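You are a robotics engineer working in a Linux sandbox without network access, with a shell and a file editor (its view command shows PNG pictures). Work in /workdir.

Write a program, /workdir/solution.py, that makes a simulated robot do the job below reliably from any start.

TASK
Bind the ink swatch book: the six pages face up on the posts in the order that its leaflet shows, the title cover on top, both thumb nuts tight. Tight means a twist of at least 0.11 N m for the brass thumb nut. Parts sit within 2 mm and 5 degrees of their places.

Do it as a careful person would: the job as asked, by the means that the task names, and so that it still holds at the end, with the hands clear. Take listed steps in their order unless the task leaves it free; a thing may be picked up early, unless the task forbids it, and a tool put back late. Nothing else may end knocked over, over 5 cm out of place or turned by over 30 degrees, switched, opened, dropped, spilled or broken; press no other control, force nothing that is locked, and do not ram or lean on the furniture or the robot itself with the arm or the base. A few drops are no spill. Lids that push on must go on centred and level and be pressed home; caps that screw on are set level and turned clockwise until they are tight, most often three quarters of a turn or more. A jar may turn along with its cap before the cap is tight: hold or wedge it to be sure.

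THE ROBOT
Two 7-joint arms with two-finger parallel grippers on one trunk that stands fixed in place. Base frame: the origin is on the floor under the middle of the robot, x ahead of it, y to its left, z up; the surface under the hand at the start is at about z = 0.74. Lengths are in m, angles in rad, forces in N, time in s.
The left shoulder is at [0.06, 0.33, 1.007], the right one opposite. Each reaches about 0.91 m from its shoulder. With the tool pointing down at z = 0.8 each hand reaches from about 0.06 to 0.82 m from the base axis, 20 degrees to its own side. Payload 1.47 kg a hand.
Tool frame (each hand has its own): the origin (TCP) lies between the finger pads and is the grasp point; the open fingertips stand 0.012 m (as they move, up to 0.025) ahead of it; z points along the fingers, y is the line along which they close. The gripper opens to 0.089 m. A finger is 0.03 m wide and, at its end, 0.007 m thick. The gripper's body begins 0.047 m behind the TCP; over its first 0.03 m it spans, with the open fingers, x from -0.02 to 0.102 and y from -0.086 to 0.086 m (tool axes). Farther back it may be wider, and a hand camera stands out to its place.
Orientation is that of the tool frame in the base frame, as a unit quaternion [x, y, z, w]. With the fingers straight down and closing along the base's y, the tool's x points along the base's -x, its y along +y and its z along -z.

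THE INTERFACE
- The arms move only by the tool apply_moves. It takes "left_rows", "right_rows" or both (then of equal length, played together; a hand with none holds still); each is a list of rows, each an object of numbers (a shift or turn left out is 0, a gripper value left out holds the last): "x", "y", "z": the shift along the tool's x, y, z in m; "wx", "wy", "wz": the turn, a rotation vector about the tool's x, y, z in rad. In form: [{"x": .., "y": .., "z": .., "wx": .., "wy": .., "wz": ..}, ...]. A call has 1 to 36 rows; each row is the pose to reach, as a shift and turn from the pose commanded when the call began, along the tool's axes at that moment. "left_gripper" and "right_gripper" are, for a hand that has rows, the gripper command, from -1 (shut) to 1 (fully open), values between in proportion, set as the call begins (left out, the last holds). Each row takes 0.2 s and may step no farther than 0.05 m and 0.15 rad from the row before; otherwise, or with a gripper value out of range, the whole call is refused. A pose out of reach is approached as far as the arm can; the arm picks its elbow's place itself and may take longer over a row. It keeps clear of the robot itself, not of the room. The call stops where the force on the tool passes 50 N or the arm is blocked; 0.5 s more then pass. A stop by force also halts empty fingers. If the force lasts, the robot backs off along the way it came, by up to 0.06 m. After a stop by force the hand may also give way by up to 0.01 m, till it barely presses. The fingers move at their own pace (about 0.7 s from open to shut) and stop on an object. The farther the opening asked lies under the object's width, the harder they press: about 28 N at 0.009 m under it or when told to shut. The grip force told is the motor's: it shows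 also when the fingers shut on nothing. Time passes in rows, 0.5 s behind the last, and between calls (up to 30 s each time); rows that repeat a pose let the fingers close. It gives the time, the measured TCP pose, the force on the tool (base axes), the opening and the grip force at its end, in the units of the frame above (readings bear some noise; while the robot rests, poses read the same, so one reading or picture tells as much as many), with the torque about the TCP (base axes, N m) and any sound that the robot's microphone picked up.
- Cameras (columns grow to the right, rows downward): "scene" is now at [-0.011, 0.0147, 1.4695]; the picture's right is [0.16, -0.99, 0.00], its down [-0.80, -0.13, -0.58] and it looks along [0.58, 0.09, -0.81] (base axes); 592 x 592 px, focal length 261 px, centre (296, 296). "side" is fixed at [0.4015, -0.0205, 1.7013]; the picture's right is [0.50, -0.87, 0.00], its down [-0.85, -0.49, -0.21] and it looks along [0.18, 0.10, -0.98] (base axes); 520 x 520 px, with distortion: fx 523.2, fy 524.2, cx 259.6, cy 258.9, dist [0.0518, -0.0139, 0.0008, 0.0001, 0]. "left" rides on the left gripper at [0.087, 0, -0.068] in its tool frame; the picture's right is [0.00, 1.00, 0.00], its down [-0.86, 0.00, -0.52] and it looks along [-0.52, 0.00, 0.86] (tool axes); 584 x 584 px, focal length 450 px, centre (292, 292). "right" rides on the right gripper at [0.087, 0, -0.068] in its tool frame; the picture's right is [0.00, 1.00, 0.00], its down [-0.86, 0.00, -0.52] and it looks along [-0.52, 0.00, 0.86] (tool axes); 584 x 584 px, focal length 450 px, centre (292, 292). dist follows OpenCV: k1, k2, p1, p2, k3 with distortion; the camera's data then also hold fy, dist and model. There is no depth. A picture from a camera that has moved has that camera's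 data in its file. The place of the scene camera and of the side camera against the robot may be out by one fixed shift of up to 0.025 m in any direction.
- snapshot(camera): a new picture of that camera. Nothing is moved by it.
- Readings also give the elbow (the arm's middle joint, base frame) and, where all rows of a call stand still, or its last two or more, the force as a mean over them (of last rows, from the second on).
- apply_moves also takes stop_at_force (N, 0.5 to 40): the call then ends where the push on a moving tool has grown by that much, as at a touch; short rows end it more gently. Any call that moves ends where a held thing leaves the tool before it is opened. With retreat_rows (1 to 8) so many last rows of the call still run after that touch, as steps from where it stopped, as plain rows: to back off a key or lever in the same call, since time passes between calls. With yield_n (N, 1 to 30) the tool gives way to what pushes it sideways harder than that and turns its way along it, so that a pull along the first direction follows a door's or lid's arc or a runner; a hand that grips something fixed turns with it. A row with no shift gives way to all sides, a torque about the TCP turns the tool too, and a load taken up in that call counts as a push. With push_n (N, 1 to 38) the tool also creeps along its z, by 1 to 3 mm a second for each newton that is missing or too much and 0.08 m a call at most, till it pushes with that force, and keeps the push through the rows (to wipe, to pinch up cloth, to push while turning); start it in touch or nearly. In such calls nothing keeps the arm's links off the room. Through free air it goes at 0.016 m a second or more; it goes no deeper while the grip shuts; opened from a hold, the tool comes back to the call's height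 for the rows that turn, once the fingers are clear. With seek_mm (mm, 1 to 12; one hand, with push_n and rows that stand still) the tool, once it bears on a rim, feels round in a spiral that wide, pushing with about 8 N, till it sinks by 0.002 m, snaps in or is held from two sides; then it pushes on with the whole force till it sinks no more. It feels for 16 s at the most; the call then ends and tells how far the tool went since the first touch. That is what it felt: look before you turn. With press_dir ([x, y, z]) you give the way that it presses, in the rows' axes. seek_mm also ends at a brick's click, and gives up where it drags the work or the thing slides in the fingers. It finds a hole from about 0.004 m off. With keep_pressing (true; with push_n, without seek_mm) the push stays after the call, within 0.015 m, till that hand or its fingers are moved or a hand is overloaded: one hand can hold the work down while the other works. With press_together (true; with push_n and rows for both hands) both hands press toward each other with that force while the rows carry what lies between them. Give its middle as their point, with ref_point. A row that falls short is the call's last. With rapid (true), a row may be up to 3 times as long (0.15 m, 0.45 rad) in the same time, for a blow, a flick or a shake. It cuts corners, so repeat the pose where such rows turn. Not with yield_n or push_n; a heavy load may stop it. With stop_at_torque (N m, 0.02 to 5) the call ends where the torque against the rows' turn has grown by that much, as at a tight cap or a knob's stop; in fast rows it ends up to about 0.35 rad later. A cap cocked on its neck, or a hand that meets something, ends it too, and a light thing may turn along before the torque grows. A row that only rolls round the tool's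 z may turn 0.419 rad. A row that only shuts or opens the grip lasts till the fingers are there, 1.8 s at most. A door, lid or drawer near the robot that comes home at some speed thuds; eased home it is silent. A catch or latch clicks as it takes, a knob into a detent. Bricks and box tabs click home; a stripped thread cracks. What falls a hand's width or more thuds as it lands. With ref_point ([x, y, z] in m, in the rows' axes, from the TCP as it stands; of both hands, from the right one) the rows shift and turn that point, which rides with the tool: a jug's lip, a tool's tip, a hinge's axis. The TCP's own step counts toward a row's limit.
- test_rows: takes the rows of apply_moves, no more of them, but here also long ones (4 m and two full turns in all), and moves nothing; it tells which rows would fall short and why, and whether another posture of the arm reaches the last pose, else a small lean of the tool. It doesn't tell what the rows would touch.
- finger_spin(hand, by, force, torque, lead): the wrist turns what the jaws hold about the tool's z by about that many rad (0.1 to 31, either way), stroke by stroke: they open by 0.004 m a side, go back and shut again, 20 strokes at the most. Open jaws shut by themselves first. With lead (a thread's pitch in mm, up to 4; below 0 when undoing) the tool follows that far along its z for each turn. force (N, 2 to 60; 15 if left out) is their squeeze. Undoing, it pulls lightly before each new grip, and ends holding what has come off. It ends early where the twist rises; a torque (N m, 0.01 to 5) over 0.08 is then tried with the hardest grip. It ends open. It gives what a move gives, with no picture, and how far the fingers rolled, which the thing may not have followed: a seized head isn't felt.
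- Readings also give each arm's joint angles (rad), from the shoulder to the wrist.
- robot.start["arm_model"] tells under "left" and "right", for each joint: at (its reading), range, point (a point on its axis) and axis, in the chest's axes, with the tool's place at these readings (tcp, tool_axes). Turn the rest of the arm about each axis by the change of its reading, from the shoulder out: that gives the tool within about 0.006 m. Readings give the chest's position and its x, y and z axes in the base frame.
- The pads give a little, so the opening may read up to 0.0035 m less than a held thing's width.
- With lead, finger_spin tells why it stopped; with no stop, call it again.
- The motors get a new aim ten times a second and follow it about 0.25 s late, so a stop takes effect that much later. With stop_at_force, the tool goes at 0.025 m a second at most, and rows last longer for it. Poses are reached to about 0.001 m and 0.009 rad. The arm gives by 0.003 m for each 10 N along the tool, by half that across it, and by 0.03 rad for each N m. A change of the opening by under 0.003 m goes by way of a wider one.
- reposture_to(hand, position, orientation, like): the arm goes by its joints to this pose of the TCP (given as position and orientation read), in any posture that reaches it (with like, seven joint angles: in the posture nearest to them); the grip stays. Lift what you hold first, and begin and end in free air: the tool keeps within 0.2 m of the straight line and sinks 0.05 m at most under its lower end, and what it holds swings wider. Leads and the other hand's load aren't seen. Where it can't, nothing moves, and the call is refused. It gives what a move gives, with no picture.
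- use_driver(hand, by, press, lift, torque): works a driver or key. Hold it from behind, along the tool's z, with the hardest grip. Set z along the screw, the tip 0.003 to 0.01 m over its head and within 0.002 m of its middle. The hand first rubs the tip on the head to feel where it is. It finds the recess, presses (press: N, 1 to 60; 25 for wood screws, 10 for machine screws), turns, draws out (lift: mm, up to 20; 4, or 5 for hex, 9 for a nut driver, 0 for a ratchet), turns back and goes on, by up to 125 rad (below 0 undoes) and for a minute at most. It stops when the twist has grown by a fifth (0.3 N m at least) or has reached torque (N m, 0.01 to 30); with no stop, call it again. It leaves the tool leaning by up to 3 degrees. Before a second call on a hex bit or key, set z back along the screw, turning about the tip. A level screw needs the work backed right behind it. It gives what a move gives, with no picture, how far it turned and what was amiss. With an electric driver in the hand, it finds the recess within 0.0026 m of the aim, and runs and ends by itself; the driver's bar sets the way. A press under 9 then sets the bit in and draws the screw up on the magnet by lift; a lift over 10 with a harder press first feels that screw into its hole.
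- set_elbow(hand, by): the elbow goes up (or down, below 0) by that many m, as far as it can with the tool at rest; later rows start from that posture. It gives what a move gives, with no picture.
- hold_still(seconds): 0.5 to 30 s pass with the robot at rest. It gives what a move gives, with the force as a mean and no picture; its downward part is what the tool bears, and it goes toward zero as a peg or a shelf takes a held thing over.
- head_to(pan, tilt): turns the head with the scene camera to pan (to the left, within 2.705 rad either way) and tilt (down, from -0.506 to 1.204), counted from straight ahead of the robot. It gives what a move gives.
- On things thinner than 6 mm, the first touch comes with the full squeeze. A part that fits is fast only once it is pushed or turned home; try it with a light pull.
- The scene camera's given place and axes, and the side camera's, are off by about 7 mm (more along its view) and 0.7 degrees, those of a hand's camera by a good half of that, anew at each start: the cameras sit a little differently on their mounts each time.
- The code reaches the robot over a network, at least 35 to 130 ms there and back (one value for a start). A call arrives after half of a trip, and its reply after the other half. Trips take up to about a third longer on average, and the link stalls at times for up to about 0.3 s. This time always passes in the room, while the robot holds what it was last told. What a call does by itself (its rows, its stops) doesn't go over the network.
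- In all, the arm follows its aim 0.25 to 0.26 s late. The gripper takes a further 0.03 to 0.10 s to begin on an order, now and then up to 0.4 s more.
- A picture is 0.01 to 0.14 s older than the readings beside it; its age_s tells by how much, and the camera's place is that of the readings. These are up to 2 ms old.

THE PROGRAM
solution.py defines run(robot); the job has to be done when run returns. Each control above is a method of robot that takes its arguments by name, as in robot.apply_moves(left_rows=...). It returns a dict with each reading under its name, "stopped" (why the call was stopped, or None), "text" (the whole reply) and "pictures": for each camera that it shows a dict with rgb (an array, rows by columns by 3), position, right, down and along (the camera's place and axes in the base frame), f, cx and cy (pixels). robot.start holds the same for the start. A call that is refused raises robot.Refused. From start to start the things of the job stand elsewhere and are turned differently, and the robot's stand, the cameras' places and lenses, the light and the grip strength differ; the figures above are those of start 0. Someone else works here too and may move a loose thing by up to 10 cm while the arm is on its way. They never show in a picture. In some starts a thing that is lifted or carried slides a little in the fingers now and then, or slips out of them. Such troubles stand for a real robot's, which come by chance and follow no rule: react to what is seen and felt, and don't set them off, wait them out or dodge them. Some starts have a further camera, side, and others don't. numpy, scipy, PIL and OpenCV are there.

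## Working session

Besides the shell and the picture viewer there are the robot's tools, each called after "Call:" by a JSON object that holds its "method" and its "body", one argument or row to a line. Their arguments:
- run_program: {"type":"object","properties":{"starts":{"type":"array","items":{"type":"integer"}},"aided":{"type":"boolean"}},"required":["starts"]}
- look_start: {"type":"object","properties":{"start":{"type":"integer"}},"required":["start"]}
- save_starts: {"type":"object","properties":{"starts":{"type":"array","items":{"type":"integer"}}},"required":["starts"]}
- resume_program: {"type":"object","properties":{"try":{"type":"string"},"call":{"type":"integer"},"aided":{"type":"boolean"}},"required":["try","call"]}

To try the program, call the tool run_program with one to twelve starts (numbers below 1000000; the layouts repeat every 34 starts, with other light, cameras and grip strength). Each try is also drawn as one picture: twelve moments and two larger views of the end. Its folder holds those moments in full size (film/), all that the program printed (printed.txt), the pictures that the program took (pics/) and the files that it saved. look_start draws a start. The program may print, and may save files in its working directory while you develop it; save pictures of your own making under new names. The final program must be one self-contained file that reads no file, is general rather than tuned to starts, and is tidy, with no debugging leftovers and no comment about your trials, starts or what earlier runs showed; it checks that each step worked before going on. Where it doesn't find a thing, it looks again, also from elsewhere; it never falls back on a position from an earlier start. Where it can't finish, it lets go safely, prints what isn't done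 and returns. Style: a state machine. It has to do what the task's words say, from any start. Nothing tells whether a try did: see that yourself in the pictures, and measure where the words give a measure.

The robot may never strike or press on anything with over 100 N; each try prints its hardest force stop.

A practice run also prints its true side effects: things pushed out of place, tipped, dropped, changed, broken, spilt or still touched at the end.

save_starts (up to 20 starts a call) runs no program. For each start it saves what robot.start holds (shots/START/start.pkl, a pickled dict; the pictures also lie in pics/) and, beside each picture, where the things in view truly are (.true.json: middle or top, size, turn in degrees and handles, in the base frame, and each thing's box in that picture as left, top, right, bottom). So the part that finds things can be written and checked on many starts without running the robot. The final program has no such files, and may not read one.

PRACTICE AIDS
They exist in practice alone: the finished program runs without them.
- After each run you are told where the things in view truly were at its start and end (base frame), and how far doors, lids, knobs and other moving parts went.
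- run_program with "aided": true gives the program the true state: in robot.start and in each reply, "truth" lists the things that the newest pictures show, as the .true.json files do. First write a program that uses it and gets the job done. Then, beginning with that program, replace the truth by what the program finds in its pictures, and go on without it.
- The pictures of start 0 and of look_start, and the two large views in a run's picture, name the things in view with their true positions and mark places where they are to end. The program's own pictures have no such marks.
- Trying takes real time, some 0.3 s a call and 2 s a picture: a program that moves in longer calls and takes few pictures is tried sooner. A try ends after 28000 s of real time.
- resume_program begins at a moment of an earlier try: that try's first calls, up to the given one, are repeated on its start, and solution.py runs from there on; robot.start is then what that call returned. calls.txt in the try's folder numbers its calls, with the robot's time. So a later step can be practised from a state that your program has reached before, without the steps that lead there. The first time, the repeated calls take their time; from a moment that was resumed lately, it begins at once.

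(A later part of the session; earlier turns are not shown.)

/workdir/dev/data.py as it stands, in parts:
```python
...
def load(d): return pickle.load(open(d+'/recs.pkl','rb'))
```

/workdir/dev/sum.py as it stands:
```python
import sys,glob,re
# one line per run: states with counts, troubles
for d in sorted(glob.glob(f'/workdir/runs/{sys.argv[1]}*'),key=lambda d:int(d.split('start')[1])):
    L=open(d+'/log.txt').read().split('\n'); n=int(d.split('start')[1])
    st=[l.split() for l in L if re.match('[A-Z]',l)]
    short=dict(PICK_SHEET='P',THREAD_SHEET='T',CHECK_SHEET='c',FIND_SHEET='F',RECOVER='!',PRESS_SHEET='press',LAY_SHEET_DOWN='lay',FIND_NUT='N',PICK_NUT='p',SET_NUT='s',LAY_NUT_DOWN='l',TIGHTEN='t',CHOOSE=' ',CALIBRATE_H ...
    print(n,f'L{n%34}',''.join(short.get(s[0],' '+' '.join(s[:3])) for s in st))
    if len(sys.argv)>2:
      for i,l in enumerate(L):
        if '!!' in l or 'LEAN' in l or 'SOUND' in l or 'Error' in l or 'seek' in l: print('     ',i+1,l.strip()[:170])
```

```bash
cd /workdir; grep -n "finger" -B6 -A14 runs/013_start1/log.txt | cut -c1-330 | head -50
```

```text
367-    c194 t291 apply_ l n2 [617.   54.5 838.1] y-75 p0 r0 o32.2 g0 F[ 0.1  0.2 -1.3] el[ 24.4  21.4 120.7] q[ 0.6  0.6 -0.2]  
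368-TIGHTEN 0 t291 c194 real595
369-    c195 t295 apply_ l n18 [617.9  50.8 826. ] y153 p-0 r-0 o30.0 g0 F[ 0.2  0.8 -0.6] el[ 27.3  25.4 120.6] q[0.3 0.7 0.2] gripper=-0.33 
370-    c196 LOOK v73 l [617.4  51.6 826.1] y153 p-0 r-0
371-      best_nut 0.1s: [617.6  51.7 785.1] tilt0.2 az56 s0.86/1.00 T[617.  52. 783.] yaw-179.0 tilt0 T[ 668. -267.  757.] yaw31.0 tilt0
372-    c197 t298 apply_ l n9 [617.5  50.9 805. ] y154 p0 r-0 o30.0 g0 F[-0.7  0.3 -0.7] el[ 27.9  25.4 119.2] q[0.3 0.7 0.2] t_force=4 
373:    c198 t358 finger l n0 [616.9  51.4 803.4] y-26 p-0 r0 o29.9 g0 F[0.  0.2 0.6] el[ 30.7  31.  117.4] q[-0.   0.8  0.7] by=20.0 force=15 torque=0.16 lead=0.8 
374:      >> fingers rolled: 18.85 | strokes: 7 [0.0, -0.01, 0.04]
375-    c199 t359 apply_ l n2 [616.3  51.9 822.9] y-26 p-0 r1 o29.9 g0 F[-0.2  0.9  0.2] el[ 30.   30.6 118.1] q[-0.1  0.8  0.7]  
376-CHOOSE 0 t359 c199 real826
377-TIGHTEN 0 t359 c199 real826
378-    c200 t364 apply_ l n22 [618.4  51.1 827.6] y131 p0 r0 o29.9 g0 F[-0.4  0.2  0.2] el[ 27.1  25.5 120.5] q[0.3 0.7 0.2] gripper=-0.33 
379-    c201 t366 apply_ l n4 [617.6  52.2 826.1] y154 p-0 r0 o29.9 g0 F[ 1.   0.1 -0.8] el[ 26.7  25.  120.3] q[0.3 0.7 0.1]  
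380-    c202 LOOK v74 l [617.4  52.2 825.9] y153 p-0 r0
381-      best_nut 0.1s: [617.5  51.5 783.5] tilt0.0 az-25 s0.83/1.00 T[616.  52. 781.] yaw-179.0 tilt0 T[ 668. -267.  757.] yaw31.0 tilt0
382-    c203 t369 apply_ l n10 [617.   51.8 804. ] y153 p-0 r0 o29.9 g0 F[-0.2  0.2  0.3] el[ 27.3  24.2 119.6] q[0.4 0.7 0.1] t_force=4 
383:    c204 t430 finger l n0 [616.5  51.3 801.8] y-28 p0 r0 o29.9 g0 F[ 0.2  0.6 -0.8] el[ 30.4  30.6 117.4] q[-0.   0.8  0.7] by=31.0 force=15 torque=0.16 lead=0.8 
384:      >> fingers rolled: 18.85 | strokes: 7 [-0.01, 0.03, 0.0]
385-    c205 t431 apply_ l n2 [615.9  51.8 822.4] y-28 p0 r0 o29.9 g0 F[ 0.8 -0.3 -0.1] el[ 29.9  30.7 118.7] q[-0.1  0.8  0.7]  
386-CHOOSE 0 t431 c205 real1055
387-TIGHTEN 0 t431 c205 real1055
388-    c206 t433 apply_ l n22 [617.4  52.7 827.1] y-57 p0 r0 o29.9 g0 F[0.1 0.3 0.9] el[ 35.2  38.4 103.2] q[-0.4  1.5  1.7] gripper=-0.33 
389-RECOVER 0 t433 c206 real1057 !! the arm fell short of its way
390-    c207 t434 apply_ l n3 [616.   51.8 853. ] y-57 p-0 r0 o29.9 g0 F[0.4 0.2 0.2] el[ 35.4  37.8 103.6] q[-0.3  1.5  1.7]  
391-CHOOSE 0 t434 c207 real1058
392-TIGHTEN 0 t434 c207 real1058
393-    c208 t434 apply_ l n22 [616.1  51.9 853.3] y-57 p-0 r0 o29.9 g0 F[ 0.3 -0.5  0.7] el[ 35.4  37.8 103.6] q[-0.3  1.5  1.7] gripper=-0.33 
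394-    c209 t436 set_el l n0 [616.1  52.1 853.2] y-57 p-0 r0 o29.9 g0 F[-0.1 -0.6 -0.1] el[ 35.   37.9 104.2] q[-0.3  1.5  1.7] by=0.17 
395-    c210 t436 apply_ l n21 [616.   51.9 853.2] y-57 p-0 r0 o29.9 g0 F[0.4 0.4 0.5] el[ 35.   37.9 104.2] q[-0.3  1.5  1.7]  
396-    c211 t437 apply_ l n21 [616.   51.9 853.3] y-57 p-0 r0 o29.9 g0 F[-0.7  1.   0.1] el[ 35.   37.9 104.2] q[-0.3  1.5  1.7]  
397-RECOVER 0 t437 c211 real1061 !! the arm does not get to its place
398-    c212 t438 apply_ l n3 [616.3  53.2 875.7] y-57 p0 r0 o29.9 g0 F[ 0.   0.2 -0.8] el[ 35.1  37.6 104.3] q[-0.3  1.5  1.8]  
```

```bash
cd /workdir; python3 dev/sum.py 013 v | grep -v "does not get to its place" | cut -c1-220
```

```text
1 L1 S R C C PTc PTc PTTc PTc PTc PTc PTc Npst t t! t! t! t! t! t! t! t! t! t! t! t! t END t485 real1110
      389 RECOVER 0 t433 c206 real1057 !! the arm fell short of its way
3 L3 S R C C PTTc PTcFc PTTc PTTc PTc PTTc PTc Npst t! t! t! t! t! t! t! t! t! t! t! t! t! t END t436 real934
      452 RECOVER 0 t383 c237 real856 !! the arm fell short of its way
5 L5 S R C C PTc PTc PTc PTc PTTc PTc PTc Npst t! t! t! t! t! t! t! t! t! t! t! t! t! t END t394 real828
      374 RECOVER 0 t346 c198 real754 !! the arm fell short of its way
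7 L7 S R C C PTc PTc PTc PTc PTTc PTTc P!T!T!TTTc Npst t Npst tNplNpst tNplNpstNtNtNtNtNtNplNpst I. END t1152 real2175
      312 RECOVER title t237 c163 real472 !! the title sheet is not seen in the hand
      319 RECOVER title t241 c167 real481 !! the title sheet is not seen in the hand
      325 RECOVER title t243 c170 real486 !! the title sheet is not seen in the hand
12 L12 S R C C PTc PTc PTc PTc PTTc PTc PTc NpNplNpst t t Npst t t I. END t801 real1605
14 L14 S R C C PTc PTTc PTc PTTc PTc PTc PFPTc Npst t! t! t! t! t! t! t! t! t! t! t! t! t! t END t405 real825
      397 RECOVER 0 t357 c210 real755 !! the arm fell short of its way
17 L17 S R C C PTc PTTc PTTc PTTTc PTTc PTTc PTc Npst t! t! t! t! t! t! t! t! t! t! t! t! t! t END t412 real892
      443 RECOVER 0 t366 c232 real816 !! the arm fell short of its way
18 L18 S R C C PTc PTc PTc PTTTc PTc PTc PTc Npst t tNt NplNplNpst t t I. END t766 real1635
21 L21 S R C C PTc PTc PTc PTTc PTc PTTTc PTc Npst t t Npst t I. END t671 real1510
26 L26 S R C C PTc PTc PTc PTc PTc PTc PTc Npst t! t! t! t! t! t! t! t! t! t! t! t! t! t END t391 real790
      338 RECOVER 0 t342 c181 real716 !! the arm fell short of its way
29 L29 S R C C PTc PTTc PTTc PTc PTc PTc PTc NpstNt tNt Npst t I. END t739 real1633
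30 L30 S R C C PTc PTc PTc PTc PTc PTc PTc Npst t! t! t! t! t! t! t! t! t! t! t! t! t! t END t392 real802
      360 RECOVER 0 t342 c191 real727 !! the arm fell short of its way
```

```bash
cd /workdir; for n in 12 18 21 29; do echo == $n; grep -E "finger|>>" runs/013_start$n/log.txt | cut -c1-300; done; python3 - <<'E'
import pickle
s=pickle.load(open('shots/0/start.pkl','rb'))
for h in ('left','right'): print(s['arm_model'][h]['range'])
E
cat runs/013_start1/calls.txt | sed -n 196,206p | cut -c1-250
```

```text
== 12
    c231 t435 finger r n0 [567.9   2.3 803.2] y82 p0 r0 o29.8 g0 F[-0.5  0.2  0.4] el[ 31.8 -32.4 115.2] q[ 3.  -1.  -2.1] by=20.0 force=15 torque=0.16 lead=0.8 
      >> fingers rolled: 17.977 | strokes: 7 [-0.01, 0.0, -0.01]
    c238 t505 finger r n0 [567.5   2.1 802.1] y82 p-0 r0 o29.8 g0 F[ 0.4  0.3 -0.1] el[ 32.4 -32.6 115.1] q[ 3.  -1.  -2.1] by=31.0 force=15 torque=0.16 lead=0.8 
      >> fingers rolled: 17.977 | strokes: 7 [0.01, 0.02, 0.0]
    c245 t531 finger r n0 [566.6   2.6 800.5] y143 p-0 r-0 o30.4 g0 F[-0.4  0.5  0.6] el[ 32.1 -32.6 114.9] q[ 3.  -1.  -2.1] by=31.0 force=15 torque=0.16 lead=0.8 STOP the twist at the wrist rose to the torque asked for
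      >> fingers rolled: 1.501 | strokes: 3 | stopped: the twist at the wrist rose to the torque asked for [-0.02, 0.0, -0.02]
    c298 t676 finger r n0 [568.3 -62.4 802.3] y77 p0 r1 o29.6 g0 F[ 0.4 -0.2  0.2] el[ 30.2 -36.  117.9] q[ 2.8 -0.8 -2.2] by=20.0 force=15 torque=0.16 lead=0.8 
      >> fingers rolled: 17.977 | strokes: 7 [-0.02, 0.03, -0.02]
    c305 t746 finger r n0 [566.4 -61.3 801.7] y78 p0 r0 o29.6 g0 F[-0.1  0.8 -0.8] el[ 30.2 -36.1 118. ] q[ 2.8 -0.8 -2.2] by=31.0 force=15 torque=0.16 lead=0.8 
      >> fingers rolled: 17.977 | strokes: 7 [-0.01, -0.01, -0.03]
    c312 t780 finger r n0 [566.8 -61.5 800.7] y-116 p0 r0 o29.6 g0 F[ 0.1 -0.9 -0.6] el[ 31.3 -38.6 115. ] q[ 2.7 -1.  -2. ] by=31.0 force=15 torque=0.16 lead=0.8 STOP the twist at the wrist rose to the torque asked for
      >> fingers rolled: 2.339 | strokes: 4 | stopped: the twist at the wrist rose to the torque asked for [0.0, -0.02, -0.03]
== 18
    c204 t358 finger r n0 [616.  101.  804.5] y47 p0 r-1 o29.7 g0 F[-0.5 -0.7  0.4] el[ 26.3 -13.4 110.2] q[ 0.8  1.1 -0.3] by=20.0 force=15 torque=0.16 lead=0.8 
      >> fingers rolled: 18.675 | strokes: 7 [0.01, -0.02, 0.01]
    c210 t427 finger r n0 [615.7 102.2 801.9] y57 p0 r-1 o29.7 g0 F[-0.6  0.2  0.6] el[ 26.4 -13.7 110.3] q[ 0.8  1.1 -0.3] by=31.0 force=15 torque=0.16 lead=0.8 
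      >> fingers rolled: 18.5 | strokes: 7 [0.01, 0.01, 0.01]
    c225 t471 finger r n0 [616.1 100.4 802.2] y-140 p-0 r0 o30.5 g0 F[0.  0.6 0.2] el[ 28.7 -16.6 110.1] q[0.6 1.1 0.1] by=31.0 force=15 torque=0.16 lead=0.8 STOP the twist at the wrist rose to the torque asked for
      >> fingers rolled: 0.838 | strokes: 2 | stopped: the twist at the wrist rose to the torque asked for [0.0, 0.0, 0.01]
    c295 t656 finger r n0 [616.8  37.2 805.8] y42 p-1 r0 o29.6 g0 F[ 0.   0.2 -0.5] el[ 25.3 -15.3 114.6] q[ 0.8  0.9 -0.4] by=20.0 force=15 torque=0.16 lead=0.8 
      >> fingers rolled: 18.675 | strokes: 7 [-0.01, 0.0, 0.0]
    c301 t726 finger r n0 [616.4  36.2 801.2] y44 p-0 r1 o29.6 g0 F[-0.2 -0.1  0. ] el[ 25.1 -15.  114.9] q[ 0.8  0.9 -0.4] by=31.0 force=15 torque=0.16 lead=0.8 
      >> fingers rolled: 18.675 | strokes: 7 [0.02, 0.02, 0.03]
    c307 t751 finger r n0 [617.3  36.7 803. ] y-154 p0 r-0 o30.7 g0 F[0.1 0.4 0. ] el[ 28.4 -19.9 115.3] q[0.5 0.9 0.1] by=31.0 force=15 torque=0.16 lead=0.8 STOP the twist at the wrist rose to the torque asked for
      >> fingers rolled: 0.908 | strokes: 2 | stopped: the twist at the wrist rose to the torque asked for [0.01, 0.01, 0.02]
== 21
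    c216 t363 finger r n0 [617.4 101.5 805.8] y57 p0 r1 o29.5 g0 F[ 0.5  0.4 -0.3] el[ 27.2 -14.5 110. ] q[ 0.8  1.1 -0.2] by=20.0 force=15 torque=0.16 lead=0.8 
      >> fingers rolled: 18.5 | strokes: 7 [-0.02, -0.05, 0.01]
    c222 t431 finger r n0 [617.3 102.4 803.3] y58 p0 r0 o31.4 g0 F[-0.6  0.3  0.5] el[ 27.1 -13.9 109.8] q[ 0.8  1.1 -0.3] by=20.0 force=15 torque=0.16 lead=0.8 
      >> fingers rolled: 18.5 | strokes: 7 [-0.02, 0.0, -0.04]
    c227 t465 finger r n0 [618.5 101.4 802.3] y-140 p0 r-1 o29.7 g0 F[0.8 0.  0.4] el[ 29.2 -16.4 109.4] q[0.6 1.1 0.2] by=31.0 force=15 torque=0.16 lead=0.8 STOP the twist at the wrist rose to the torque asked for
      >> fingers rolled: 2.985 | strokes: 4 | stopped: the twist at the wrist rose to the torque asked for [0.02, -0.02, 0.0]
    c260 t585 finger r n0 [617.6  37.4 804.1] y147 p1 r-0 o29.5 g0 F[-0.7 -0.2  0.2] el[ 27.5 -18.7 116. ] q[ 0.6  0.9 -0. ] by=20.0 force=15 torque=0.16 lead=0.8 
      >> fingers rolled: 20.001 | strokes: 8 [-0.01, 0.01, 0.0]
    c265 t658 finger r n0 [617.3  37.5 802.6] y108 p0 r-0 o30.8 g0 F[ 0.3 -0.5  0. ] el[ 26.4 -17.  115.6] q[ 0.7  0.9 -0.2] by=31.0 force=15 torque=0.16 lead=0.8 STOP the twist at the wrist rose to the torque asked for
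      >> fingers rolled: 17.942 | strokes: 8 | stopped: the twist at the wrist rose to the torque asked for [0.01, 0.02, -0.02]
== 29
    c207 t386 finger l n0 [717.8 103.4 803.5] y-10 p0 r-0 o30.8 g0 F[ 0.6  0.6 -0.6] el[ 33.6  28.3 111.1] q[0.1 1.1 0.5] by=20.0 force=15 torque=0.16 lead=0.8 
      >> fingers rolled: 18.675 | strokes: 7 [-0.01, 0.04, -0.02]
    c221 t490 finger l n0 [716.6 103.5 802.9] y161 p1 r0 o31.2 g0 F[-0.1  0.2  0.7] el[ 32.3  24.2 111.5] q[0.3 1.  0. ] by=31.0 force=15 torque=0.16 lead=0.8 STOP the twist at the wrist rose to the torque asked for
      >> fingers rolled: 19.303 | strokes: 9 | stopped: the twist at the wrist rose to the torque asked for [0.0, 0.0, 0.01]
    c267 t632 finger l n0 [717.2  39.6 805.4] y-4 p0 r-0 o29.7 g0 F[ 0.1 -0.9  0. ] el[ 33.1  23.  106.6] q[0.3 1.2 0.4] by=20.0 force=15 torque=0.16 lead=0.8 
      >> fingers rolled: 18.5 | strokes: 7 [-0.02, -0.01, -0.01]
    c272 t725 finger l n0 [717.6  38.8 801.4] y136 p1 r-1 o30.9 g0 F[0.7 0.3 0.1] el[ 32.9  21.  105.2] q[0.4 1.2 0.1] by=31.0 force=15 torque=0.16 lead=0.8 STOP the twist at the wrist rose to the torque asked for
      >> fingers rolled: 19.635 | strokes: 10 | stopped: the twist at the wrist rose to the torque asked for [0.0, 0.01, 0.01]
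[[-3.05433, 3.05433], [-2.02458, 2.05949], [-3.05433, 3.05433], [-0.05236, 3.15905], [-3.05433, 3.05433], [-1.65806, 3.10669], [-3.05433, 3.05433]]
[[-3.05433, 3.05433], [-2.02458, 2.05949], [-3.05433, 3.05433], [-0.05236, 3.15905], [-3.05433, 3.05433], [-1.65806, 3.10669], [-3.05433, 3.05433]]
196 295.5 s snapshot
197 298.1 s apply_moves
198 358.2 s finger_spin
199 359.2 s apply_moves
200 364.3 s apply_moves
201 365.7 s apply_moves
202 365.9 s snapshot
203 368.6 s apply_moves
204 429.6 s finger_spin
205 430.6 s apply_moves
206 432.6 s apply_moves
```

```bash
cd /workdir; sed -n '295,470p' runs/013_start7/log.txt | cut -c1-230 | sed 's/el\[.*q\[[^]]*\]//'
```

```text
    c155 t228 apply_ l n2 [700.6  21.9 832.1] y90 p-20 r-0 o64.1 g0 F[ 0.5 -0.6 -0.4]   
CHECK_SHEET red t228 c155 real452
    c156 LOOK v59 l [700.6  21.9 831.7] y90 p-20 r0
      refit_sheet 0.0s: red [699.7  19.7 771.9] yaw-89.8 tilt0.2 s0.94/1.00 T[700.  20. 769.] yaw-90.0 tilt0
CHOOSE red t228 c156 real454
PICK_SHEET title t228 c156 real454
      plan_sheet_grasp 1.0s: left [809.  103.5 781.8] y109 p-40 r0 open85 touchFalse then [698.7  23.1 799.2] y112 p-40 r0
    c157 t231 apply_ l n6 [809.3 103.2 817. ] y109 p-40 r0 o84.8 g0 F[ 0.3  0.4 -0.8]  gripper=0.9 
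    c158 LOOK v60 l [809.2 103.1 817. ] y109 p-40 r0
      refit_sheet 0.0s: title [809.3 100.9 765. ] yaw-92.9 tilt0.3 s0.96/1.00 T[810. 100. 761.] yaw-93.0 tilt0
      plan_sheet_grasp 0.1s: left [808.  104.4 782. ] y109 p-40 r0 open85 touchFalse then [698.7  23.1 799.2] y112 p-40 r0
    c159 t232 apply_ l n2 [808.6 104.  799.6] y109 p-40 r0 o84.8 g0 F[ 0.4 -0.4 -0.7]   
    c160 t235 apply_ l n10 [808.4 105.2 782. ] y109 p-40 r-0 o84.8 g0 F[ 0.6  0.  -0.1]  t_force=4 
    c161 t236 apply_ l n1 [808.4 105.4 781.6] y109 p-40 r-0 o57.9 g28 F[0.1 0.  0.1]  gripper=-0.01 
    c162 t237 apply_ l n2 [807.3 104.6 812.7] y109 p-40 r-0 o57.9 g28 F[-0.3  0.7  0.4]   
    c163 LOOK v61 l [807.2 104.5 812.9] y109 p-40 r-0
      refit_sheet 0.0s: None
RECOVER title t237 c163 real472 !! the title sheet is not seen in the hand
    c164 t238 apply_ l n2 [807.5 104.7 832.7] y109 p-40 r-0 o57.9 g28 F[ 0.2 -0.8  0.5]   
THREAD_SHEET title t238 c164 real474
    c165 t240 apply_ l n6 [698.8  24.5 815.3] y112 p-40 r0 o57.9 g28 F[-0.1 -1.1 -0.2]   
    c166 t241 set_el l n0 [698.9  24.  815.3] y112 p-40 r0 o57.9 g28 F[ 0.  -0.2  0. ]  by=0.02 
    c167 LOOK v62 l [699.   24.  815.4] y112 p-40 r0
      refit_sheet 0.0s: None
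RECOVER title t241 c167 real481 !! the title sheet is not seen in the hand
    c168 t242 apply_ l n2 [699.3  24.1 835. ] y112 p-40 r0 o57.9 g28 F[ 0.1  0.1 -0.7]   
THREAD_SHEET title t242 c168 real483
    c169 t243 apply_ l n2 [699.5  24.7 815.8] y112 p-40 r-0 o57.9 g28 F[0.2 0.1 1. ]   
    c170 LOOK v63 l [699.1  24.8 815.9] y112 p-40 r-0
      refit_sheet 0.0s: None
RECOVER title t243 c170 real486 !! the title sheet is not seen in the hand
    c171 t245 apply_ l n2 [698.7  24.4 835.5] y112 p-40 r-0 o57.9 g28 F[0.2 0.1 0. ]   
THREAD_SHEET title t245 c171 real488
    c172 t246 apply_ l n2 [699.8  22.7 816. ] y112 p-40 r0 o57.9 g28 F[-1.  -0.4 -0.7]   
    c173 LOOK v64 l [699.8  23.  816. ] y112 p-40 r0
      refit_sheet 0.3s: title [700.3  20.5 799.3] yaw-74.9 tilt0.3 s0.95/0.74 T[701.  20. 796.] yaw-75.0 tilt1
      see_held_sheet: grip [-8.6  0.4 14.4]
    c174 t248 apply_ l n6 [699.   21.2 806.7] y97 p-40 r0 o57.9 g28 F[-0.3  0.6 -0.6]   
    c175 LOOK v65 l [699.5  21.2 806.5] y97 p-40 r1
      refit_sheet 0.0s: title [699.3  18.5 789.8] yaw-89.8 tilt0.7 s0.93/0.75 T[700.  18. 786.] yaw-90.0 tilt1
      see_held_sheet: grip [-8.7  0.4 14.4]
    c176 t249 apply_ l n2 [699.9  20.2 806.5] y97 p-39 r-0 o57.9 g28 F[ 0.1 -0.2 -0.3]   
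    c177 LOOK v66 l [699.9  20.3 806.5] y97 p-39 r-0
      refit_sheet 0.0s: title [699.9  17.9 789.7] yaw-89.8 tilt0.7 s0.88/0.74 T[701.  17. 786.] yaw-90.0 tilt1
      see_held_sheet: grip [-8.7  0.4 14.5]
    c178 t252 apply_ l n12 [700.7  22.4 801.1] y97 p-40 r1 o57.5 g28 F[-0.4  1.2 -0.2]  t_force=3.5 STOP stopped in row 9 (left hand): the force on the tool changed by as much as was asked; the 
    c179 t253 apply_ l n2 [700.7  22.1 813.4] y97 p-40 r1 o57.5 g28 F[0.  0.  0.3]   
    c180 LOOK v67 l [700.8  21.9 813.5] y97 p-40 r1
      refit_sheet 0.0s: title [700.5  19.7 796.9] yaw-89.0 tilt0.5 s0.91/0.75 T[701.  19. 793.] yaw-89.0 tilt1
      see_held_sheet: grip [-9.   0.3 14.2]
THREAD_SHEET title t253 c180 real510
    c181 t254 apply_ l n2 [700.7  21.7 815.5] y96 p-39 r0 o57.5 g28 F[-0.1  0.  -0.7]   
    c182 LOOK v68 l [700.6  21.4 815.5] y96 p-39 r0
      refit_sheet 0.0s: title [700.4  19.3 798.9] yaw-89.9 tilt0.4 s0.96/0.75 T[701.  19. 795.] yaw-90.0 tilt1
      see_held_sheet: grip [-9.   0.3 14.1]
    c183 t255 apply_ l n2 [701.1  21.7 806.7] y96 p-40 r1 o57.5 g28 F[ 1.   0.7 -0.4]   
    c184 LOOK v69 l [701.   21.7 806.5] y96 p-40 r1
      refit_sheet 0.0s: title [700.7  19.5 789.9] yaw-89.8 tilt0.5 s0.89/0.74 T[701.  19. 787.] yaw-90.0 tilt1
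      see_held_sheet: grip [-9.   0.3 14.1]
    c185 t257 apply_ l n13 [701.4  21.6 802. ] y96 p-39 r1 o57.5 g28 F[ 0.   0.6 -0.4]  t_force=3.5 STOP stopped in row 8 (left hand): the force on the tool changed by as much as was asked; the 
    c186 t258 apply_ l n2 [700.9  21.8 813.9] y96 p-39 r1 o57.5 g28 F[-0.3  0.9 -0.2]   
    c187 LOOK v70 l [701.1  21.8 814.1] y96 p-39 r1
      refit_sheet 0.0s: title [700.7  19.9 797.4] yaw-89.6 tilt0.4 s0.91/0.75 T[701.  19. 794.] yaw-90.0 tilt1
      see_held_sheet: grip [-9.1  0.3 14.1]
THREAD_SHEET title t258 c187 real525
    c188 t260 apply_ l n2 [700.8  22.6 815.3] y96 p-39 r0 o57.5 g28 F[ 0.2 -0.5 -0.3]   
    c189 LOOK v71 l [700.9  22.5 815.4] y96 p-39 r0
      refit_sheet 0.0s: title [700.7  20.7 798.8] yaw-89.6 tilt0.6 s0.96/0.74 T[701.  20. 795.] yaw-90.0 tilt1
      see_held_sheet: grip [-9.   0.3 14.1]
    c190 t261 apply_ l n2 [700.6  21.6 806.8] y96 p-39 r1 o57.5 g28 F[0.2 0.1 0.9]   
    c191 LOOK v72 l [700.4  21.9 806.8] y96 p-39 r1
      refit_sheet 0.0s: title [700.   20.1 790.2] yaw-90.1 tilt0.6 s0.88/0.75 T[700.  19. 787.] yaw-90.0 tilt1
      see_held_sheet: grip [-9.   0.3 14. ]
    c192 t264 apply_ l n13 [700.2  22.5 793.3] y96 p-39 r1 o57.5 g28 F[-0.2  0.1  0.2]  t_force=3.5 
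    c193 t265 apply_ l n1 [700.3  22.5 793.5] y96 p-39 r1 o68.0 g0 F[ 0.4  1.3 -0.3]  gripper=0.53 
    c194 t266 apply_ l n2 [700.2  22.7 828.7] y96 p-39 r1 o68.0 g0 F[ 0.   0.  -1.1]   
CHECK_SHEET title t266 c194 real541
    c195 LOOK v73 l [700.2  22.5 828.8] y96 p-39 r1
      refit_sheet 0.0s: title [699.8  20.7 774.7] yaw-89.1 tilt1.1 s0.91/1.00 T[700.  20. 771.] yaw-89.0 tilt0
CHOOSE title t266 c195 real544
FIND_NUT 0 t266 c195 real544
    c196 t268 apply_ l n8 [562.   86.7 830.5] y60 p-0 r-0 o89.0 g0 F[-1.   0.1 -1. ]  gripper=1.0 
    c197 LOOK v74 l [562.2  87.  830.8] y60 p-0 r-0
      brass_spots 0.0s: [array([553.9,  81.6])]
    c198 t273 apply_ l n17 [562.5  86.1 830.3] y180 p0 r0 o89.0 g0 F[ 0.  -0.1 -0.7]  gripper=1.0 
    c199 LOOK v75 l [562.   85.6 830.9] y180 p0 r0
      brass_spots 0.0s: [array([557.2,  83.2])]
    c200 t277 apply_ l n17 [562.   88.  831.8] y-60 p0 r0 o89.0 g0 F[0.2 0.1 0.2]  gripper=1.0 
    c201 LOOK v76 l [562.4  87.7 831.6] y-60 p0 r-0
      brass_spots 0.0s: [array([554.2,  85.2])]
      brass_spots 0.0s: [array([553.9,  81.6])]
      brass_spots 0.0s: [array([557.2,  83.2])]
      brass_spots 0.0s: [array([554.2,  85.2])]
      measure_nut 1.4s: [555.   83.5 749.1] tilt1.6 az-167 s0.88/1.00 T[555.  84. 745.] yaw69.0 tilt0 T[ 602. -287.  748.] yaw-101.0 tilt40
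PICK_NUT 0 t277 c201 real561
      plan_nut_grasp 2.0s: left [556.2  81.6 769.7] y-60 p5 r0 open30 touchFalse then None
    c202 t282 apply_ l n6 [675.9  30.6 865.7] y-90 p-0 r15 o89.0 g0 F[ 0.  -0.2 -0.3]  gripper=1.0 
    c203 LOOK v77 l [676.4  30.3 866.1] y-90 p-0 r15
    c204 t286 apply_ l n13 [701.7  19.  869.2] y180 p-5 r-0 o89.0 g0 F[ 0.5 -0.2  0.3]  gripper=1.0 
    c205 LOOK v78 l [701.   19.1 868.9] y180 p-5 r-0
      measure_cover: [700.5  19.1 757.1] yaw-89.6 tilt0.0 s0.90 T[701.  20. 767.] yaw-90.0 tilt0
    c206 t290 apply_ l n18 [556.7  81.8 804.9] y-60 p5 r-0 o29.4 g0 F[-0.1  0.4 -0.5]  gripper=-0.33 
    c207 LOOK v79 l [556.9  81.6 804.5] y-60 p5 r-0
      best_nut 0.0s: [555.2  84.  749.1] tilt0.0 az-63 s0.84/1.00 T[555.  84. 745.] yaw69.0 tilt0 T[ 602. -287.  748.] yaw-101.0 tilt40
    c208 t291 apply_ l n2 [556.3  82.4 787.3] y-60 p5 r0 o29.4 g0 F[-1.2 -0.3 -0.2]   
    c209 t294 apply_ l n10 [556.1  82.2 770.1] y-60 p5 r0 o29.4 g0 F[ 0.8  0.1 -0.3]  t_force=4 
    c210 t295 apply_ l n1 [556.1  82.3 770.2] y-60 p5 r-0 o20.2 g28 F[ 0.2 -0.2  0.6]  gripper=-0.82 
    c211 LOOK v80 l [556.6  82.  770.2] y-60 p5 r-0
      best_nut 0.0s: [555.9  83.6 749.1] tilt0.0 az-57 s0.94/0.72 T[556.  84. 746.] yaw69.0 tilt1 T[ 602. -287.  748.] yaw-101.0 tilt40
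    c212 t296 apply_ l n2 [556.3  81.9 799.9] y-60 p5 r-0 o20.2 g28 F[-0.3  0.5 -0.6]   
SET_NUT 0 t296 c212 real591
    c213 t298 apply_ l n8 [717.7  49.8 823.5] y-60 p5 r0 o20.2 g28 F[ 0.4  0.4 -0.4]   
    c214 LOOK v81 l [717.9  49.5 823.6] y-60 p5 r0
      best_nut 0.0s: [717.3  51.2 802.5] tilt0.3 az-127 s0.95/0.72 T[717.  52. 799.] yaw69.0 tilt1 T[ 602. -287.  748.] yaw-101.0 tilt40
      see_held_nut: grip [ 3.7  0.3 20.9] axis [ -9.2  -0.3 -99.6]
    c215 t300 apply_ l n2 [717.7  49.4 815.4] y-60 p5 r-0 o20.2 g28 F[-0.1  0.8  0. ]   
    c216 LOOK v82 l [717.6  49.5 815.2] y-60 p5 r-0
      best_nut 0.0s: [716.8  51.  794.1] tilt0.3 az42 s0.92/0.72 T[716.  51. 791.] yaw69.0 tilt1 T[ 602. -287.  748.] yaw-101.0 tilt40
      see_held_nut: grip [ 3.7  0.3 20.9] axis [ -9.2  -0.3 -99.6]
    c217 t302 apply_ l n10 [718.3  50.  807.7] y-60 p5 r-0 o20.2 g28 F[ 0.5 -0.8  2.8]  t_force=3 
    c218 LOOK v83 l [718.5  49.9 807.6] y-60 p5 r-0
      best_nut 0.0s: [717.7  51.6 786.5] tilt0.4 az-39 s0.86/0.72 T[717.  52. 783.] yaw69.0 tilt0 T[ 602. -287.  748.] yaw-101.0 tilt40
      see_held_nut: grip [ 3.7  0.3 20.9] axis [ -9.2  -0.3 -99.6]
    c219 t303 apply_ l n1 [718.3  50.1 806.4] y-60 p5 r0 o32.0 g0 F[-0.6 -0.6  0.1]  gripper=-0.28 
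    c220 t305 apply_ l n2 [718.7  50.3 841.3] y-60 p5 r0 o32.0 g0 F[ 0.3  0.6 -0.4]   
TIGHTEN 0 t305 c220 real615
    c221 t309 apply_ l n21 [717.1  50.7 827.2] y157 p-0 r0 o30.0 g0 F[0.  0.1 0.1]  gripper=-0.33 
    c222 LOOK v84 l [716.6  51.  827.3] y157 p0 r0
      best_nut 0.1s: [717.3  51.3 786.5] tilt0.2 az135 s0.93/1.00 T[717.  52. 783.] yaw69.0 tilt0 T[ 602. -287.  748.] yaw-101.0 tilt40
    c223 t312 apply_ l n10 [717.4  51.6 806.3] y157 p-0 r0 o30.0 g0 F[-0.3  0.3  0.1]  t_force=4 
    c224 t380 finger l n0 [717.6  51.5 805.2] y91 p-0 r-0 o30.8 g0 F[0.3 0.1 0.4]  by=20.0 force=15 torque=0.16 lead=0.8 
      >> fingers rolled: 20.001 | strokes: 8 [0.0, -0.01, -0.02]
    c225 t381 apply_ l n2 [717.2  51.4 824.9] y91 p-0 r-0 o30.8 g0 F[-0.2 -0.4 -0.2]   
CHOOSE 0 t381 c225 real844
TIGHTEN 0 t381 c225 real844
    c226 t384 apply_ l n11 [717.3  51.6 828.6] y157 p-0 r-0 o29.6 g0 F[0.3 0.3 0.1]  gripper=-0.33 
    c227 LOOK v85 l [716.8  51.8 828.7] y157 p0 r-0
      best_nut 0.1s: [717.3  51.4 784.3] tilt0.2 az95 s0.57/1.00 T[718.  53. 780.] yaw3.0 tilt0 T[ 602. -287.  748.] yaw-101.0 tilt40
    c228 t387 apply_ l n11 [718.   50.5 804.4] y157 p-0 r0 o29.6 g0 F[-0.1  0.5 -0.2]  t_force=4 
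    c229 t453 finger l n0 [717.2  52.1 802. ] y69 p0 r0 o29.6 g0 F[ 0.  -0.2  0.2]  by=31.0 force=15 torque=0.16 lead=0.8 STOP the twist at the wrist rose to the torque asked for
      >> fingers rolled: 17.663 | strokes: 8 | stopped: the twist at the wrist rose to the torque asked for [0.01, 0.01, -0.01]
    c230 t454 apply_ l n2 [717.6  51.4 822.4] y69 p0 r0 o29.6 g0 F[ 0.6 -0.6  0.5]   
CHOOSE 0 t454 c230 real1045
FIND_NUT 1 t454 c230 real1045
    c231 t458 apply_ l n17 [560.1 401.1 970.4] y180 p0 r0 o29.6 g0 F[-0.3  0.6  0. ]   
    c232 t462 apply_ r n17 [ 601.9 -282.3  831. ] y60 p-0 r-0 o88.9 g0 F[-0.1 -0.8 -0.5]  gripper=1.0 
    c233 LOOK v86 r [ 602.3 -281.7  831.3] y60 p-0 r-0
      brass_spots 0.0s: [array([ 599.8, -289. ])]
    c234 t466 apply_ r n17 [ 603.8 -282.6  830.9] y-180 p-0 r0 o88.9 g0 F[-0.1  0.2 -0.1]  gripper=1.0 
    c235 LOOK v87 r [ 603.4 -282.5  831. ] y-180 p-0 r0
      brass_spots 0.0s: [array([ 602.8, -288.2])]
    c236 t470 apply_ r n17 [ 602.7 -281.   830.8] y-60 p0 r-0 o88.9 g0 F[ 0.8 -0.4 -0.4]  gripper=1.0 
    c237 LOOK v88 r [ 603.2 -281.2  830.8] y-60 p0 r0
      brass_spots 0.0s: [array([ 600. , -286.9])]
      brass_spots 0.0s: [array([ 599.8, -289. ])]
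      brass_spots 0.0s: [array([ 602.8, -288.2])]
      brass_spots 0.0s: [array([ 600. , -286.9])]
      measure_nut 1.5s: [ 600.9 -287.9  752.2] tilt39.6 az-179 s0.84/1.00 T[717.  52. 778.] yaw45.0 tilt0 T[ 602. -287.  748.] yaw-101.0 tilt39
PICK_NUT 1 t470 c237 real1062
      plan_nut_grasp 1.8s: right [ 592.5 -288.   772.3] y-179 p-50 r0 open30 touchFalse then None
    c238 t479 apply_ r n21 [657.9 -65.2 858.8] y143 p-9 r-7 o88.9 g0 F[-1.2  0.1  0.3]  gripper=1.0 
    c239 t481 apply_ r n8 [676.2   8.  864.5] y90 p-0 r-15 o88.9 g0 F[-0.1  0.6 -0.2]   
    c240 LOOK v89 r [676.4   8.8 864.6] y90 p-0 r-15
    c241 t484 apply_ r n13 [703.6  -6.2 866.1] y-179 p-5 r-15 o88.9 g0 F[ 0.3 -0.6  0.2]  gripper=1.0 
    c242 LOOK v90 r [703.3  -6.3 866.8] y-179 p-5 r-15
      measure_cover: [700.3  19.2 757.1] yaw-89.5 tilt0.0 s0.83 T[700.  20. 767.] yaw-89.0 tilt0
    c243 t487 apply_ r n10 [ 592.4 -287.1  806.9] y-179 p-50 r0 o29.7 g0 F[ 0.7  0.3 -0.1]  gripper=-0.33 
    c244 t488 set_el r n0 [ 592.7 -286.8  807. ] y-179 p-50 r0 o29.7 g0 F[ 0.3 -1.4 -0.6]  by=0.02 
    c245 LOOK v91 r [ 592.6 -286.9  806.3] y-179 p-50 r0
      best_nut 0.0s: [ 600.7 -287.9  752.2] tilt39.6 az-179 s0.93/1.00 T[717.  52. 778.] yaw45.0 tilt0 T[ 602. -287.  748.] yaw-101.0 tilt39
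    c246 t490 apply_ r n2 [ 591.9 -288.2  790.5] y-179 p-50 r-0 o29.7 g0 F[ 0.3  0.6 -0.8]   
    c247 t492 apply_ r n11 [ 593.5 -288.4  773.4] y-179 p-50 r0 o29.7 g0 F[0.3 0.4 0. ]  t_force=4 
    c248 t493 apply_ r n1 [ 593.3 -288.5  773.5] y-179 p-50 r0 o19.4 g28 F[-1.  -0.8  0. ]  gripper=-0.82 
    c249 LOOK v92 r [ 593.2 -288.9  773.2] y-179 p-50 r0
      best_nut 0.0s: [ 600.7 -289.   752.2] tilt39.6 az-179 s0.77/0.71 T[717.  52. 778.] yaw45.0 tilt0 T[ 602. -288.  748.] yaw-101.0 tilt39
    c250 t494 apply_ r n2 [ 592.1 -288.5  802.7] y-179 p-50 r0 o19.4 g28 F[ 0.7 -0.3 -0.2]   
```

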